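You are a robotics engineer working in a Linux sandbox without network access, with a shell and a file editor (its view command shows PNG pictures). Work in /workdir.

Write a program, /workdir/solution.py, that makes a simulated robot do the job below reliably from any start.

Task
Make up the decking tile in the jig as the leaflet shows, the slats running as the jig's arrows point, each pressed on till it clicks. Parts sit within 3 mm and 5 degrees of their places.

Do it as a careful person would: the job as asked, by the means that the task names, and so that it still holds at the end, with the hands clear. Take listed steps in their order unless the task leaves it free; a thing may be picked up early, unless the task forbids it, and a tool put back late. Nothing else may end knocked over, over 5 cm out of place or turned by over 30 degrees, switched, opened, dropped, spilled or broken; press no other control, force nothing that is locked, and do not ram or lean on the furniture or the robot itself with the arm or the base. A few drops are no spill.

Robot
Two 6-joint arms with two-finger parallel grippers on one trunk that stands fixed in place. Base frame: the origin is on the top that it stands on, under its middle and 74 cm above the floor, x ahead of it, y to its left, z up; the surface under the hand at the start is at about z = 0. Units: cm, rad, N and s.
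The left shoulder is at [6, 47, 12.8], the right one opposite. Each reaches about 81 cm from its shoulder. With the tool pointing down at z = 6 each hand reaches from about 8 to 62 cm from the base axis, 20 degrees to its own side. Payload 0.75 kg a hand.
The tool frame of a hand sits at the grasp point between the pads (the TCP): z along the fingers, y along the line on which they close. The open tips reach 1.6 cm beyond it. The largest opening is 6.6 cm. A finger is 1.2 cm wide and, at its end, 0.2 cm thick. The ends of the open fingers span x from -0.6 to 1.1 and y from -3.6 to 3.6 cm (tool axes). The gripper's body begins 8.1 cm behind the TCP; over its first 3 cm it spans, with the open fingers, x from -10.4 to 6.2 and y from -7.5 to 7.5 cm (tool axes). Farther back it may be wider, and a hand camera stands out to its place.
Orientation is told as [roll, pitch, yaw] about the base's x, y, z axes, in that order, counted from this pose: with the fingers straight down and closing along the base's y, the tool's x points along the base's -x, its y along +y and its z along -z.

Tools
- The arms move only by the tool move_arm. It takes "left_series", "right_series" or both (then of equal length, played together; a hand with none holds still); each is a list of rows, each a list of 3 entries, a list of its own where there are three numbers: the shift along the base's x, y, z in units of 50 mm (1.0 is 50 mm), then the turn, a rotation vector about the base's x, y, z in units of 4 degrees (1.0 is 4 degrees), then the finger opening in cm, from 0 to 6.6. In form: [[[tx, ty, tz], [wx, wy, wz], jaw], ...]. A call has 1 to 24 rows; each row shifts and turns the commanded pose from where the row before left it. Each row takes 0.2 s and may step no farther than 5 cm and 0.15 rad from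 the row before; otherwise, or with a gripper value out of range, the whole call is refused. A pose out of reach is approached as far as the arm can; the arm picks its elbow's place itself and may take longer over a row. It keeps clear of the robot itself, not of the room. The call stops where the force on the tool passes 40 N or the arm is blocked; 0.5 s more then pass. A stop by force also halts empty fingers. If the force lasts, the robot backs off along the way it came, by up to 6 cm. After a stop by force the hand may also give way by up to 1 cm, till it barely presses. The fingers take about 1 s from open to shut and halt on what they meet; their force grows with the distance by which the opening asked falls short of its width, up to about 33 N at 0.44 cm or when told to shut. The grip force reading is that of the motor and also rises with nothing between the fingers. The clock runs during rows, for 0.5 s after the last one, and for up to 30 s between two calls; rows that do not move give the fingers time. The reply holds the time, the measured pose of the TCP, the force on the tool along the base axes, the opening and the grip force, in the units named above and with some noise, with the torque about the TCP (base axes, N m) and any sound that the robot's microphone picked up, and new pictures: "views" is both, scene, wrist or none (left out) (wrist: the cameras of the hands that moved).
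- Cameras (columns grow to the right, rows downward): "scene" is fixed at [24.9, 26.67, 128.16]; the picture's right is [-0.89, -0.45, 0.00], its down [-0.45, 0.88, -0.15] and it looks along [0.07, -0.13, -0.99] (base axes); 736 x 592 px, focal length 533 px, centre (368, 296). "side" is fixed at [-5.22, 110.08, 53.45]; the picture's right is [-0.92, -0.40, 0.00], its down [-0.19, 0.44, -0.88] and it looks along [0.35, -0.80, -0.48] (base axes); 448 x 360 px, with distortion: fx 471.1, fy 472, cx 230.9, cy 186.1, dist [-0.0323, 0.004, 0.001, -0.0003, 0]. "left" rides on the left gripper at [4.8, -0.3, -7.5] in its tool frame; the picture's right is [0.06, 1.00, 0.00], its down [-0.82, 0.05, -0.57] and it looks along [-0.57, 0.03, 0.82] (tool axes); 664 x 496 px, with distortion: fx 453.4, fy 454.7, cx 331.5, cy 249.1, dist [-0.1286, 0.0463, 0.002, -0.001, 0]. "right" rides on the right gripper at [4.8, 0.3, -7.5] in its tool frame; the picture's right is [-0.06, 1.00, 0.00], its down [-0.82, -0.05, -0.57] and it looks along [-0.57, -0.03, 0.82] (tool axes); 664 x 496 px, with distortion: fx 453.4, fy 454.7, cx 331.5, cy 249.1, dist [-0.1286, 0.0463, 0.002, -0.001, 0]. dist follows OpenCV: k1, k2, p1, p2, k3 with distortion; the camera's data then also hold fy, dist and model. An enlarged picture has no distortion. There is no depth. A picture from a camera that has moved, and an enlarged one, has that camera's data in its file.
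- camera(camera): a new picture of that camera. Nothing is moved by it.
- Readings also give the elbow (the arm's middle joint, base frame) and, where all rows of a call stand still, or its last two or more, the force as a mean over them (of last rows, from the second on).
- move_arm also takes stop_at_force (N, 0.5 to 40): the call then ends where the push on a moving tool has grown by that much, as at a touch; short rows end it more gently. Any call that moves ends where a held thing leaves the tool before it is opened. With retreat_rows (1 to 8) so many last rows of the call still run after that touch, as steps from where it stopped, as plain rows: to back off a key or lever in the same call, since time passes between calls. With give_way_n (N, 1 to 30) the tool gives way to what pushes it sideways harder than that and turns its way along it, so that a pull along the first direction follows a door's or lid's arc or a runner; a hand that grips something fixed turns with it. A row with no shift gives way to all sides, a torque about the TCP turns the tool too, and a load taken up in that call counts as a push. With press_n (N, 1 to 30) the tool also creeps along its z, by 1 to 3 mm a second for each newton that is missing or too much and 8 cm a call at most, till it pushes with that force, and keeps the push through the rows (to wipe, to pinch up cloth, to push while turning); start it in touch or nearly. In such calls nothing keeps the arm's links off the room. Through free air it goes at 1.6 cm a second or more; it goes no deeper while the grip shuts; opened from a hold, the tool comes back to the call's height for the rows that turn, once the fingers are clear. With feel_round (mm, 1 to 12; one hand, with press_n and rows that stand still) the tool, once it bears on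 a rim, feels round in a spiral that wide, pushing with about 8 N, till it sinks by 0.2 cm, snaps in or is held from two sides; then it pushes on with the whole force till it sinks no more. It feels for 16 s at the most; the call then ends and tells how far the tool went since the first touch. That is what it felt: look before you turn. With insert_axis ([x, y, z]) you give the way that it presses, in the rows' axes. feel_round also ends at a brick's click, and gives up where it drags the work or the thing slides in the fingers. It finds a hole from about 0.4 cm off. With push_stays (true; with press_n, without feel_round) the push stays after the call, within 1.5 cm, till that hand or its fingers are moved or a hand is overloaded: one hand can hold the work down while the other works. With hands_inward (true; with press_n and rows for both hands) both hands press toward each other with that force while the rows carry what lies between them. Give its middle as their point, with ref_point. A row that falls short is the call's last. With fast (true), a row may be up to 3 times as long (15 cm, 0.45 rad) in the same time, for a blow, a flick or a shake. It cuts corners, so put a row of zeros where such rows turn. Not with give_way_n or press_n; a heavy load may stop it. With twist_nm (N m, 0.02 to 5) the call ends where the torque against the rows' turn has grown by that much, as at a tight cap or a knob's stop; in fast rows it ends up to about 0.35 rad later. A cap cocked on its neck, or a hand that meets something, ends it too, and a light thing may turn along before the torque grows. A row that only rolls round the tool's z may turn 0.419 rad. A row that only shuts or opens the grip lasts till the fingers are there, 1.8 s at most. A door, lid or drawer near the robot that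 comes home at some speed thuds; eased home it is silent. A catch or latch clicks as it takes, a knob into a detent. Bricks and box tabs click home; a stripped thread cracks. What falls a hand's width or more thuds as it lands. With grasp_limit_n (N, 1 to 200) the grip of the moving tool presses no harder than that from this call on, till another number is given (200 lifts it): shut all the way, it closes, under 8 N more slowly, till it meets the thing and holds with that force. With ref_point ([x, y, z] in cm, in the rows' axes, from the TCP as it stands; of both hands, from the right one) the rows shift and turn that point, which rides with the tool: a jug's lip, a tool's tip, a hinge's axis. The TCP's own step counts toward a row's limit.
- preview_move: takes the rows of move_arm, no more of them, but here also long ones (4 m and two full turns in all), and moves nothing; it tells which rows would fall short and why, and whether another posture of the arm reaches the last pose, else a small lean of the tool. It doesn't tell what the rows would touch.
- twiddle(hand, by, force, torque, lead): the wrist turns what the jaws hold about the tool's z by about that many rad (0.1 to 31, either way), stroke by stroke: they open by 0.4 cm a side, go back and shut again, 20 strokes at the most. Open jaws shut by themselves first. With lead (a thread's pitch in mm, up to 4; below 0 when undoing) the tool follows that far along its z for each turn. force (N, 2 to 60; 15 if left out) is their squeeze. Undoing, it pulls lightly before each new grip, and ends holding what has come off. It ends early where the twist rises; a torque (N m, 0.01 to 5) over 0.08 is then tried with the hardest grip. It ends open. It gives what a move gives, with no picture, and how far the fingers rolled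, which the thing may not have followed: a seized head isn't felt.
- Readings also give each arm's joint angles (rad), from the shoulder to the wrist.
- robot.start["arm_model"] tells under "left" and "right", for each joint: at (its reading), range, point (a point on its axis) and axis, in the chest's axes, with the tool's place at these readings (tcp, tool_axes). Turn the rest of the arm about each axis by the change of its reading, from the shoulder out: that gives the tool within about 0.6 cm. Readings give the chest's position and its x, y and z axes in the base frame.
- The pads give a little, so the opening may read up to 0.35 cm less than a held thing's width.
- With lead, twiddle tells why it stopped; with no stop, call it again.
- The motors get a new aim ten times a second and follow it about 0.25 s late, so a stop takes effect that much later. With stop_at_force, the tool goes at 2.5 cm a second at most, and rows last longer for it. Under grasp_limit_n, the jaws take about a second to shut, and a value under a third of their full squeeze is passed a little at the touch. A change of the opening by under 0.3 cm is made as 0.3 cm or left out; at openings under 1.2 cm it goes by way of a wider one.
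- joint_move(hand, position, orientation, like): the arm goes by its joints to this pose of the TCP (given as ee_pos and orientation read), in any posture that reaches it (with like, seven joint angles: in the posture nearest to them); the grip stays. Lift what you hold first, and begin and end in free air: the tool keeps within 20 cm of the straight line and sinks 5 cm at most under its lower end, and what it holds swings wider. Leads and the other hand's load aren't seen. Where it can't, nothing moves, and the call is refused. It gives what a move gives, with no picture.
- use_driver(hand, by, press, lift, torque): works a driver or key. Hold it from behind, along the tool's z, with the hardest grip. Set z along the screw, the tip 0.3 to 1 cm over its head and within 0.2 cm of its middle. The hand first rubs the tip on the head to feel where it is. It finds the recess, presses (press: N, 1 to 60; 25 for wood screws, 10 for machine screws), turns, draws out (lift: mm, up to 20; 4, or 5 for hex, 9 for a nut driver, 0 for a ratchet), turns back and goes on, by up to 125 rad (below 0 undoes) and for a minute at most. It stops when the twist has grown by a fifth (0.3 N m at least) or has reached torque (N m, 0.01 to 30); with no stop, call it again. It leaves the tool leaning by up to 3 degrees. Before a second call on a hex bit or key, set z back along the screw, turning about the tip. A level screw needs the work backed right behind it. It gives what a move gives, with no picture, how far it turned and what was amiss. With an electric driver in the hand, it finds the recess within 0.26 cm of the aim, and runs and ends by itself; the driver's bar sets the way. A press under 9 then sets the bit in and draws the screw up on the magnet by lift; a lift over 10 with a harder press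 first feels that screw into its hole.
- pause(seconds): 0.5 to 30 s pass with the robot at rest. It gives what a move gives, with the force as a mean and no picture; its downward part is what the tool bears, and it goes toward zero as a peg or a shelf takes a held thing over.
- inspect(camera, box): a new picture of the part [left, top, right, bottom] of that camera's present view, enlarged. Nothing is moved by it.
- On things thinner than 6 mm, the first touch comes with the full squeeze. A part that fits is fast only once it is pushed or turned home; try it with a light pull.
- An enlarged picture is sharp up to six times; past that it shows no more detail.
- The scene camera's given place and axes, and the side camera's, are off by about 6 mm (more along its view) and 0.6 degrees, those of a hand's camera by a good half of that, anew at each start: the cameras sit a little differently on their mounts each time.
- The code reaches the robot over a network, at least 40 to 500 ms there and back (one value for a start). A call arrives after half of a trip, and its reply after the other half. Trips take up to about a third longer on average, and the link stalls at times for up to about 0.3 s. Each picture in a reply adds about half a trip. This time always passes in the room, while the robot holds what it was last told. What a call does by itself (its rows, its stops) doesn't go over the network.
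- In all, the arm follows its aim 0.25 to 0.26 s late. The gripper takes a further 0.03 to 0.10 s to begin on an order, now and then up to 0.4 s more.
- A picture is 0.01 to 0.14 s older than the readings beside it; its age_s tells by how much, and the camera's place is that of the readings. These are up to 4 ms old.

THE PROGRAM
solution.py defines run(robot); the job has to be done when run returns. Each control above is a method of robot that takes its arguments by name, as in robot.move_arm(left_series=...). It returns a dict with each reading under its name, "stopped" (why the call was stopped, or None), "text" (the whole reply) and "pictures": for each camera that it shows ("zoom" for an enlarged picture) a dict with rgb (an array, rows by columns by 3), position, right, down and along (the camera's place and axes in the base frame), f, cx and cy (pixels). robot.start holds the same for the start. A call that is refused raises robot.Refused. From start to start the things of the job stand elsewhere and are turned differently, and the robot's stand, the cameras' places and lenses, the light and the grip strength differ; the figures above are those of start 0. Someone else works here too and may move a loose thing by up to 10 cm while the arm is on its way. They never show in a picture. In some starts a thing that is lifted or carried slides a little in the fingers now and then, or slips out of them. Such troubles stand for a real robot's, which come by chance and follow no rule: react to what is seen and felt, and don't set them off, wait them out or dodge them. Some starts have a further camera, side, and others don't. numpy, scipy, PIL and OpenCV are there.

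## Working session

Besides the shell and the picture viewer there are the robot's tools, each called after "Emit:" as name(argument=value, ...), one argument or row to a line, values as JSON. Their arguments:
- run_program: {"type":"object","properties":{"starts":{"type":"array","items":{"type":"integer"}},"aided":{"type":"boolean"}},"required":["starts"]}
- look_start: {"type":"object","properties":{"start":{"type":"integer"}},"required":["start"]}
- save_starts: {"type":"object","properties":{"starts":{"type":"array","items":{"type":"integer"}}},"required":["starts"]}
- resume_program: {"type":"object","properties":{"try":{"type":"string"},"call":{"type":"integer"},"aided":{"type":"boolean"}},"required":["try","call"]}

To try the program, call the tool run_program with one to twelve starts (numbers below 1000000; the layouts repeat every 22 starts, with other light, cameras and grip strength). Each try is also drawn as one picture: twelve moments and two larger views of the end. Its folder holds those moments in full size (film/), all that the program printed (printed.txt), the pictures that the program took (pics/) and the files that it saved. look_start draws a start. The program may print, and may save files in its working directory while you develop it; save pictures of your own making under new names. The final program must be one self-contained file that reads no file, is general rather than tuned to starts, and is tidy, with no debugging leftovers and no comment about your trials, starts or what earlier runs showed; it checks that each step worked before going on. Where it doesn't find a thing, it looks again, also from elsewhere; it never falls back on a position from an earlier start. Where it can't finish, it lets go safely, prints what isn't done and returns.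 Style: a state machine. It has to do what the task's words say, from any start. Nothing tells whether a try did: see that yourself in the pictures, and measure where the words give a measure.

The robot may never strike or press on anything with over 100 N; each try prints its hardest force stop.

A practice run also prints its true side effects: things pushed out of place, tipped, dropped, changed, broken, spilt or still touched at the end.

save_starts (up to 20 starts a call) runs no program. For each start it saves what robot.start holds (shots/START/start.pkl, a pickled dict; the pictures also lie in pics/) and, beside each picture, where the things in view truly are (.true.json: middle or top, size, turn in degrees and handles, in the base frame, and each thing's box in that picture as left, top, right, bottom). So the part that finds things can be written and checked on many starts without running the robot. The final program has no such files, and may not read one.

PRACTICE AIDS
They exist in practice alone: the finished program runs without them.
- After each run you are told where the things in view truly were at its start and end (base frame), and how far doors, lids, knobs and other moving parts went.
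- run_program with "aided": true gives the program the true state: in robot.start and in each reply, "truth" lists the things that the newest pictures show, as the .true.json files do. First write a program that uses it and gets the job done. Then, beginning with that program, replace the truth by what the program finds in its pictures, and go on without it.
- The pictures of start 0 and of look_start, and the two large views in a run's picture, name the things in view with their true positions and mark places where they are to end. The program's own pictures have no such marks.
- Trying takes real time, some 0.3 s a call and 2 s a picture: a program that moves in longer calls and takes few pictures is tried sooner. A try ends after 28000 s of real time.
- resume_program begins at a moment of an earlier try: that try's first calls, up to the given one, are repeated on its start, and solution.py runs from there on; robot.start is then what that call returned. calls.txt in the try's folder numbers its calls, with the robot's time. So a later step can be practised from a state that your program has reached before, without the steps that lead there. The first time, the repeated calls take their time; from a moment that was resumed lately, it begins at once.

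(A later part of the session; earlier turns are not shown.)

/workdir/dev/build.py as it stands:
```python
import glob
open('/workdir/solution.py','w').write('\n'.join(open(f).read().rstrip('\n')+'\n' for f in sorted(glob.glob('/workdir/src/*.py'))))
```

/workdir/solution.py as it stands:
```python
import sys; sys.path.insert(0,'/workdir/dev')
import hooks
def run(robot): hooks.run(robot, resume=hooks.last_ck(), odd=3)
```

```bash
cd /workdir && ls src dev && python dev/build.py && wc -l solution.py && awk 'length>120' solution.py | wc -l
```

```text
dev:
__pycache__
brief.sh
build.py
dev.sh
ex1.py
ex2.py
expl.py
expush.py
extrue.py
gather.py
hooks.py
kin.py
lib.py
ov.py
prev.py
prev2.py
vis.py

src:
10_geometry.py
20_shapes.py
30_vision.py
50_arm.py
60_planner.py
70_world.py
80_job.py
2072 solution.py
0
```

```bash
cd /workdir && cp solution.py tmp/solution_044.py && rm -rf tmp/src_044 && cp -r src tmp/src_044 && cat src/80_job.py
```

```text
# ---------------------------------------------------------------- the job

State = enum.Enum('State', 'FIND_JIG CALIBRATE SURVEY SEARCH PLAN PUSH APPROACH GRIP CARRY SET_DOWN PUT_BACK '
                           'SEAT CHECK PRESS SNUG_UP FIRM_UP FINISH DONE')
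PICTURE = dict(rest=2, views='wrist')  # ends a move with a picture taken at rest


def backed_off(tool, height):
    """The tool drawn back along its fingers till they are that much higher, unless they lie flat."""
    return tool @ frame(origin=(0, 0, height / min(tool[2, 2], -0.7)))


def listed(counts):
    return ', '.join(f'{name} ({count} x)' for name, count in counts.items())


class Job:
    """A state machine: each state is a method that does one step, checks it and returns the next state."""

    MOST_MOVES = 80

    def __init__(self, robot):
        self.robot, self.world = robot, World(robot)
        self.moves = self.searches = self.stuck = self.refusals = 0
        self.trouble, self.mishaps = '', collections.Counter()
        self.arm = self.part = self.place = self.places = self.planner = None
        self.turn = self.number = self.spot = None

    def step(self, state):
        try:
            return getattr(self, state.name.lower())()
        except self.robot.Refused as refusal:
            self.refusals += 1
            self.trouble = f'the robot refused a call ({refusal})'
            for arm in self.world.arms:
                arm.restart()
            if self.refusals > 6:
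                return self.report()
            if self.world.having('held'):
                return State.PUT_BACK
            return State.SURVEY if self.refusals < 4 and self.moves else State.FINISH

    # ---- what the states share

    def move(self, arm, target, margin=1.5, **options):
        """Take the tool to the target over what is in the way."""
        hull = [BODY_HULL, finger_hull(max(arm.jaw, arm.opening))]
        hull += [apply(part.state, part.kind.underside) for part in self.world.having('held') if part.holder is arm]
        stations = self.world.terrain(margin).route(arm, target, np.vstack(hull))
        return stations is not None and arm.travel(stations, **options)

    def park(self):
        """Take both hands to the sides, out of the scene camera's view."""
        for arm in self.world.arms:
            waist = np.sign(arm.chain.shoulder[1]) * np.radians(60)
            home = hand_pose((*(arm.chain.shoulder + 21 * rot_z(waist)[:, 0])[:2], 22), waist)
            for _ in range(3):
                if apart(arm.tool(), home) < 5 or self.move(arm, home):
                    break
                arm.line(backed_off(arm.tool(), 5))

    def use(self, arm):
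        if arm is not self.arm:
            self.park()
        self.arm = arm

    def make_planner(self, terrain):
        return Planner(terrain, self.world.arms, self.part.kind, self.places)

    def give_up(self, trouble):
        self.trouble = trouble
        return State.FINISH

    def blame_grip(self):
        self.part.surcharge[self.world.arms.index(self.arm), self.number] += 0.8
        self.part.surcharge += 0.25

    def blame_place(self):
        self.mishaps[f'a {self.part.kind.name} did not go into its place'] += 1
        self.place.surcharge[self.world.arms.index(self.arm)] += 0.4

    def lost(self):
        """The part isn't where it should be: look for it."""
        self.part.lose()
        self.searches = 0
        return State.SURVEY

    def holding(self):
        return abs(self.arm.opening - self.part.kind.width + 0.1) < 0.5

    def dropped(self):
        self.mishaps[f'a {self.part.kind.name} slipped out of the fingers'] += 1
        self.part.lose()
        self.arm.line(raised(self.arm.tool(), 2))
        return self.lost()

    def look_at_held(self, view):
        """Check how the part sits in the fingers. A small difference is left to the earlier measure."""
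        world, part = self.world, self.part
        saved, before = world.belief.save(), part.state
        pivot = np.r_[0, 0, 0, part.state[1, :3]]  # a part that slides sinks, and turns about the line of the grip
        world.belief.loosen(part.index, spread(0.06, 0.55, 0.015, 0.012) + 0.04 ** 2 * np.outer(pivot, pivot))
        seen = world.fit(view, self.arm, [part], 0.5)
        slide = np.abs(difference(before, part.state))
        if not seen or (slide[:3].max() < 0.2 and slide[3:].max() < 0.03):
            world.belief.restore(saved)
            world.belief.loosen(part.index, spread(0.02, 0.02, 0.004, 0.003))
            world.fit(view, self.arm, [part], 0.5, seek=False)
        return seen

    def look_at_work(self, view):
        world = self.world
        return world.fit(view, self.arm, [world.jig] + world.having('seated'), 0.4)

    def line_up(self, height, slack):
        """Bring the held part exactly over its place. Returns whether it is still held."""
        if self.holding():
            view = self.arm.view()
            self.look_at_held(view)
            self.look_at_work(view)
            self.arm.settle(raised(self.goal(), height), self.part.state,
                            slack * np.array((0.08, 0.08, 0.15, 0.02, 0.015, 0.012)), 4)
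        return self.holding()

    def lower(self, height, **options):
        self.arm.line(raised(self.goal(), height) @ inverse(self.part.state), step=0.7, touching=True, **options)

    def ease_in(self):
        """Put the held mat down on the jig's floor, feeling for the way in if it catches, and centre it there."""
        def height():
            return self.part.pose[2, 3] - self.goal()[2, 3]

        self.lower(0.9)
        self.arm.push_down(4, 5)
        if height() > 0.5:
            self.arm.push_down(8, 3, feel_round=4)
        bottomed = height() < 0.2
        self.arm.follow([self.arm.q], touching=True)
        if not bottomed and height() > 0.5:
            return False
        centred = shifted(self.part.pose, (self.goal() - self.part.pose)[:3, 3] * (1, 1, 0))
        self.arm.settle(raised(centred, 0.05), self.part.state, (0.08, 0.08, 0.2, 0.03, 0.03, 0.015), 3)
        return True

    def goal(self):
        return self.spot if self.place is None else self.place.pose @ self.turn

    def let_go(self, **options):
        """Open the fingers and draw them back; the part is taken to lie where it was held."""
        pose = self.part.pose
        self.arm.grip(self.part.kind.opening)
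        self.part.lies(pose, False)
        self.arm.line(backed_off(self.arm.tool(), 3.2), **options)

    def gripping_pose(self):
        """Where the tool takes hold of the part. One that lies on other things is gripped as deep as they allow."""
        part, kind = self.part, self.part.kind
        if not part.perched:
            return part.pose @ self.turn @ kind.grips[self.number]
        tool = levelled(part.pose @ level(0, 0, 1), part.pose[2, 3]) @ self.turn @ kind.grips[self.number]
        terrain = self.world.terrain(without=[part])
        room = min(terrain.gap(terrain.tight, tool, finger_hull(opening, (0, 0.5, 1, 2)))
                   for opening in (kind.opening, kind.width + 0.4))
        return raised(tool, max(min(kind.tip_height, 0.15) - room, 0.1 - kind.tip_height))

    def squared(self):
        """The pose of the part once the closing fingers have set it square between them."""
        tool, grip = self.arm.tool(), self.turn @ self.part.kind.grips[self.number]
        held = inverse(tool) @ self.part.pose
        middle = apply(held, apply(grip, TIP))
        turn = rotation(np.cross(held[:3, :3] @ grip[:3, 1], (0, 1, 0)))
        return tool @ frame(turn, middle * (1, 0, 1)) @ shifted(held, -middle)

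    def presser(self, slat):
        """The arm to press on the middle of a slat at this pose, and the pose of its tool just over it."""
        top, terrain = apply(slat, (0, 0, SLAT[2] + 0.9)), self.world.terrain()
        angles = list(itertools.product(np.arange(16) * np.pi / 8, np.radians((20, 10, 0, -10, -20, -30, -40))))
        tools = np.array([hand_over(top, yaw, pitch) for yaw, pitch in angles])
        cost = np.array([terrain.strain(arm, tools, 4) + 2 * np.square(angles)[:, 1] + 3 * (arm is not self.arm)
                         + 0.05 * np.abs(arm.chain.joints(tools) - arm.q).sum(1) for arm in self.world.arms])
        side, way = np.unravel_index(cost.argmin(), cost.shape)
        return self.world.arms[side], tools[way]

    def press_on(self, place, forces):
        """Press on the slat in this place with the fingertips. Returns whether it has clicked."""
        arm, tool = self.presser(place.pose)
        if not self.arm.clicked:
            self.use(arm)
            arm.jaw, arm.clicked = 1.5, False
        for force in forces:
            if self.arm.clicked or not self.move(arm, raised(tool, 1)):
                break
            arm.line(raised(tool, -0.5), touching=True)
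            arm.push_down(force, 10)
            arm.line(raised(tool, 3), step=1.3)
        clicked, self.arm.clicked = self.arm.clicked, False
        return clicked

    def accept(self, place):
        """The part lies in this place: a slat is still to be pressed on."""
        self.place = place
        if place.base is not self.world.jig:
            return State.PRESS
        self.world.fill(place, self.part)
        return State.SURVEY

    # ---- the states

    def find_jig(self):
        world = self.world
        for _ in range(3):
            self.park()
            view = world.scene()
            world.find_leaflet(view)
            if world.find_fixture(view, world.camera, world.jig, JIG_FLOOR, TABLE, np.radians(np.arange(-45, 45, 5))):
                arrows = world.read_arrows(view, world.camera)
                if arrows:
                    world.lay_out(arrows)
                    return State.CALIBRATE
        return self.give_up('the jig and its arrows were not found')

    def calibrate(self):
        """Look at the jig from several sides, to learn where the hands and the cameras truly are."""
        world = self.world
        world.jig.put(world.jig.pose, spread(1.4, 0.04, 0.002, 0.015))
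        fingers = Body(world.belief, None, np.eye(4), FIXED)
        for arm in world.arms:
            tools = world.terrain(3.5).viewpoints(arm, world.jig.pose[:3, 3], (22, 30))
            taken, good, fingers_seen = [], 0, False
            while tools and good < 5 and len(taken) < 9:
                joints = arm.chain.joints(np.array(tools)) * (2, 2, 2, 1, 1, 0.5)
                novelty = [min((np.linalg.norm(q - other) for other in taken), default=0) for q in joints]
                taken.append(joints[np.argmax(novelty)])
                if not self.move(arm, tools.pop(np.argmax(novelty)), 3.5, **PICTURE):
                    continue
                view = arm.view()
                if not fingers_seen:
                    masks, view.masks = view.masks, view.masks[:0]
                    fingers.shape, fingers.holder = finger_shape(arm.opening), arm
                    fingers_seen = world.fit(view, arm, [fingers], 0.6)
                    view.masks = masks
                good += world.fit(view, arm, [world.jig], 0.6) > 0
            self.park()
            if good < 2:
                return self.give_up(f'the {arm.side} hand camera does not make out the jig')
        world.jig.put(world.jig.pose, FIXED)
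        world.camera.put(world.camera.pose, spread(0.6, 1.0, 0.011, 0.011))
        world.fit(world.scene(), world.camera, [world.jig], 0.5)
        world.camera.put(world.camera.pose, FIXED)
        return State.SURVEY

    def survey(self):
        world = self.world
        if not world.places:
            return State.SNUG_UP
        self.park()
        view = world.scene()
        world.tidy = world.tidy or view
        world.find_leaflet(view)
        world.confirm(view)
        if world.having('lost'):
            world.discover(view, world.camera, TABLE)
        for part in world.having('lost'):
            if part.tone is not None:
                world.discover_fallen(view, part)
        in_the_way = any(part.perched for part in world.having('loose'))
        return State.SEARCH if world.having('lost') and not self.searches and not in_the_way else State.PLAN

    def search(self):
        """Look for lost parts with the hands' cameras, first where they were last."""
        world = self.world
        self.searches += 1
        world.refuted = []
        points = [np.array([x, y, 0.0]) for x in (8, 35, 60) for y in (-56, -28, 0, 28, 56)]
        points.sort(key=lambda point: np.linalg.norm(point - world.having('lost')[0].pose[:3, 3]))
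        for point in [world.having('lost')[0].pose[:3, 3]] + points:
            arm = min(world.arms, key=lambda arm: np.linalg.norm(arm.chain.shoulder - point))
            self.use(arm)
            arm.jaw = FULL_OPEN
            tools = world.terrain().viewpoints(arm, point, (34, 40))
            if tools and self.move(arm, tools[0], **PICTURE):
                x, y, _ = point
                world.discover(arm.view(), arm, (x - 20, x + 20, y - 20, y + 20), 0.25)
            if not world.having('lost'):
                break
        self.park()
        return State.PLAN

    def plan(self):
        """Choose the part, the arm and the grip for the next step of the leaflet."""
        world = self.world
        self.moves += 1
        if self.moves > self.MOST_MOVES:
            return self.give_up('too many attempts failed')
        kind = min((place.kind for place in world.places), key=KINDS.index)
        self.places = [place for place in world.places if place.kind is kind]
        parts = [part for part in world.having('loose') if part.kind.upright is kind]
        if not parts:
            return State.SEARCH if self.searches < 2 else self.give_up(f'a {kind.name} was not found')
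        parts = [part for part in parts if part.perched or part.kind is not kind][:1] or parts
        self.part = parts[0]
        self.planner = self.make_planner(world.terrain())
        picks = [self.planner.pick(part.pose, part.surcharge, not part.perched) for part in parts]
        choice = np.argmin([pick[0] - 3 * part.strayed for part, pick in zip(parts, picks)])  # a stray may stick up
        self.part, (cost, arm, self.turn, self.number) = parts[choice], picks[choice]
        if not np.isfinite(cost) or self.part.surcharge.min() > 0.9:
            return State.PUSH
        self.use(arm)
        return State.APPROACH

    def push(self):
        """Push a part that can't be gripped toward where it can."""
        world, part = self.world, self.part
        part.surcharge *= 0
        pusher = Pusher(self.make_planner(world.terrain(without=[part])), world.terrain(), part.pose)
        stroke = pusher.stroke(np.random.default_rng(self.moves))
        self.stuck = 0 if stroke else self.stuck + 1
        if self.stuck:
            return State.SURVEY if self.stuck < 6 else self.give_up(f'a {part.kind.name} is out of reach')
        arm, start, end = stroke
        self.use(arm)
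        arm.jaw = 0.0
        if self.move(arm, raised(start, Planner.LIFT)):
            arm.line(raised(start, 0.3), touching=True)
            arm.settle(start, np.eye(4), (0.25, 0.25, 0.2, 0.04, 0.04, 0.04), 2)
            arm.line(raised(end, -0.25), step=0.6, touching=True, rest=1)
            back = (start - end)[:3, 3]
            arm.line(raised(shifted(arm.tool(), 0.7 * back / np.linalg.norm(back)), Planner.LIFT))
        return self.lost()

    def approach(self):
        """Bring the open hand over the part and look at it."""
        arm, part, world = self.arm, self.part, self.world
        planned, expected, tool = part.kind, part.pose, self.gripping_pose()
        arm.jaw = part.kind.opening
        height = 2.8
        if part.perched or part.strayed:  # it may stick up; after a failure, look from another height too
            height = 8 if part.surcharge.any() and self.moves % 2 else 5
        if not self.move(arm, backed_off(tool, height / -tool[2, 2]), **PICTURE):
            self.blame_grip()
            return State.SURVEY
        view = arm.view()
        if part.perched:
            self.look_at_work(view)
        seen = world.examine(view, arm, part)
        if part.kind is not planned:
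            return State.PLAN
        if not seen or any(other.coincides(part.pose, 1.5) and abs(other.pose[2, 3] - part.pose[2, 3]) < 0.9
                           for other in world.having('seated', 'clicked') if other.kind is part.kind):
            world.refuted.append(expected)
            self.blame_grip()
            return self.lost()
        place = world.place_under(part)
        return self.accept(place) if place and not part.pressed else State.GRIP

    def grip(self):
        arm, part, kind = self.arm, self.part, self.part.kind
        tool = self.gripping_pose()
        arm.line(backed_off(tool, 2.2))
        down = arm.line(backed_off(tool, 0.15), step=0.7, touching=True)
        if down and arm.tool()[2, 3] - tool[2, 3] < 0.75:
            arm.settle(tool, np.eye(4), (0.3, 0.15, 0.07, 0.025, 0.025, 0.03), 3)
            arm.grip(0, grasp_limit_n=kind.squeeze, views='wrist')
        part.pressed = False
        if not down or arm.jaw or not self.holding():
            self.blame_grip()
            arm.grip(kind.opening)
            arm.line(backed_off(arm.tool(), 3))
            return State.PLAN if part.perched else self.lost()
        part.put(self.squared(), PERCHED / 4 if part.perched else FIXED)
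        self.world.belief.loosen(part.index, spread(0.1, 0.02, 0.005, 0.03))
        self.world.fit(arm.view(), arm, [part], 0.5)
        part.status = 'held'
        part.put(inverse(arm.tool()) @ part.pose, spread(0.06, 0.04, 0.015, 0.008), arm)
        arm.line(raised(arm.tool(), Planner.LIFT), step=1.4)
        return State.CARRY

    def carry(self):
        """Take the part over its place, or over a free spot from which it can be passed on."""
        arm, part = self.arm, self.part
        grip = inverse(part.state)
        for number, pose in self.planner.deliver(arm, grip, part.pose, part.kind.awkward[self.number]):
            arrived = self.holding() and self.move(arm, raised(pose, part.kind.hover) @ grip, **PICTURE)
            if not self.holding():
                return self.dropped()
            if arrived and (number is None or part.kind is not part.kind.upright):
                self.place, self.spot = None, pose
                return State.SET_DOWN
            if arrived:
                self.place, self.turn = self.places[number], inverse(self.planner.goals[number]) @ pose
                return State.SEAT
        self.blame_grip()
        return State.PUT_BACK

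    def set_down(self):
        arm, part = self.arm, self.part
        self.look_at_held(arm.view())
        self.lower(0.1, rest=1)
        if not self.holding():
            return self.dropped()
        self.let_go()
        if lean(self.spot) > 0.1:  # it has tipped over
            return self.lost()
        part.lies(levelled(part.pose, 0), False)
        return State.SURVEY

    def put_back(self):
        """Put the held part down on whatever is under it."""
        arm, part, terrain = self.arm, self.part, self.world.terrain()
        arm.line(raised(arm.tool(), 0.1 - terrain.gap(terrain.tight, part.pose, part.kind.underside)), touching=True)
        self.let_go()
        return self.lost()

    def seat(self):
        """Line the part up over its place by the hand's camera, lower it and let go."""
        kind = self.part.kind
        self.world.forget_play()
        self.arm.clicked = False
        if not self.line_up(kind.hover, 2.5):
            return self.dropped()
        for _ in range(3):
            self.lower(kind.ready, **PICTURE)
            if not self.line_up(kind.ready, 1):
                return self.dropped()
            if kind is not MAT or self.ease_in():
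                break
        self.let_go(**PICTURE)
        return State.CHECK

    def check(self):
        """See whether the part lies in its place; if not, it is taken up again."""
        arm, part, world = self.arm, self.part, self.world
        view = arm.view()
        self.look_at_work(view)
        seen = world.refit(view, arm, part, raised(self.goal(), 0.15), spread(0.25, 0.35, 0.05, 0.035), 0.5)
        if seen and world.place_under(part) is self.place:
            return self.accept(self.place)
        self.blame_place()
        part.perched = True
        return State.PLAN

    def press(self):
        """Press the slat on till it clicks; if it doesn't, it is taken up again."""
        if not self.press_on(self.place, (26, 30, 30)):
            self.blame_place()
            self.part.perched = self.part.pressed = True
            return State.PLAN
        self.world.fill(self.place, self.part)
        return State.SURVEY

    def snug_up(self):
        """Pressing shifts the mats within their play: stroke each one lightly back against the jig's walls."""
        for slat in self.world.having('clicked'):
            if slat.kind is PALE:
                outward = (slat.pose - self.world.jig.pose)[:3, 3] * (1, 1, 0) / MAT_CENTRE
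                arm, tool = self.presser(shifted(slat.pose, -0.4 * outward))
                self.use(arm)
                arm.jaw = 0.0
                if self.move(arm, raised(tool, 1)):
                    arm.line(raised(tool, -0.5), touching=True)
                    arm.push_down(5, 5)
                    for way in ((0, 0.3, 0), (0.3, -0.2, 0)):  # toward one wall, then along it
                        arm.push_down(5, 6, way * outward)
                    arm.line(raised(shifted(arm.tool(), 0.5 * outward), 3), step=1.3)
        return State.FIRM_UP

    def firm_up(self):
        """Press once more on the slats near which something was heard to come loose."""
        pops = [pop for arm in self.world.arms for pop in arm.pops]
        for part in self.world.having('clicked'):
            if any(apart(part.pose, pop) < 10 for pop in pops):
                self.press_on(part.place, (28,))
        return State.FINISH

    def finish(self):
        self.park()
        return self.report()

    def report(self):
        missing = collections.Counter(part.kind.name for part in self.world.having('lost', 'loose', 'held'))
        if missing:
            print(f'Not done, since {self.trouble}. Still to be fitted: {listed(missing)}.')
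        else:
            print('The tile is made up, and every slat has clicked.')
        if self.mishaps:
            print(f'On the way: {listed(self.mishaps)}.')
        return State.DONE


def run(robot):
    job, state = Job(robot), State.FIND_JIG
    while state is not State.DONE:
        state = job.step(state)
```

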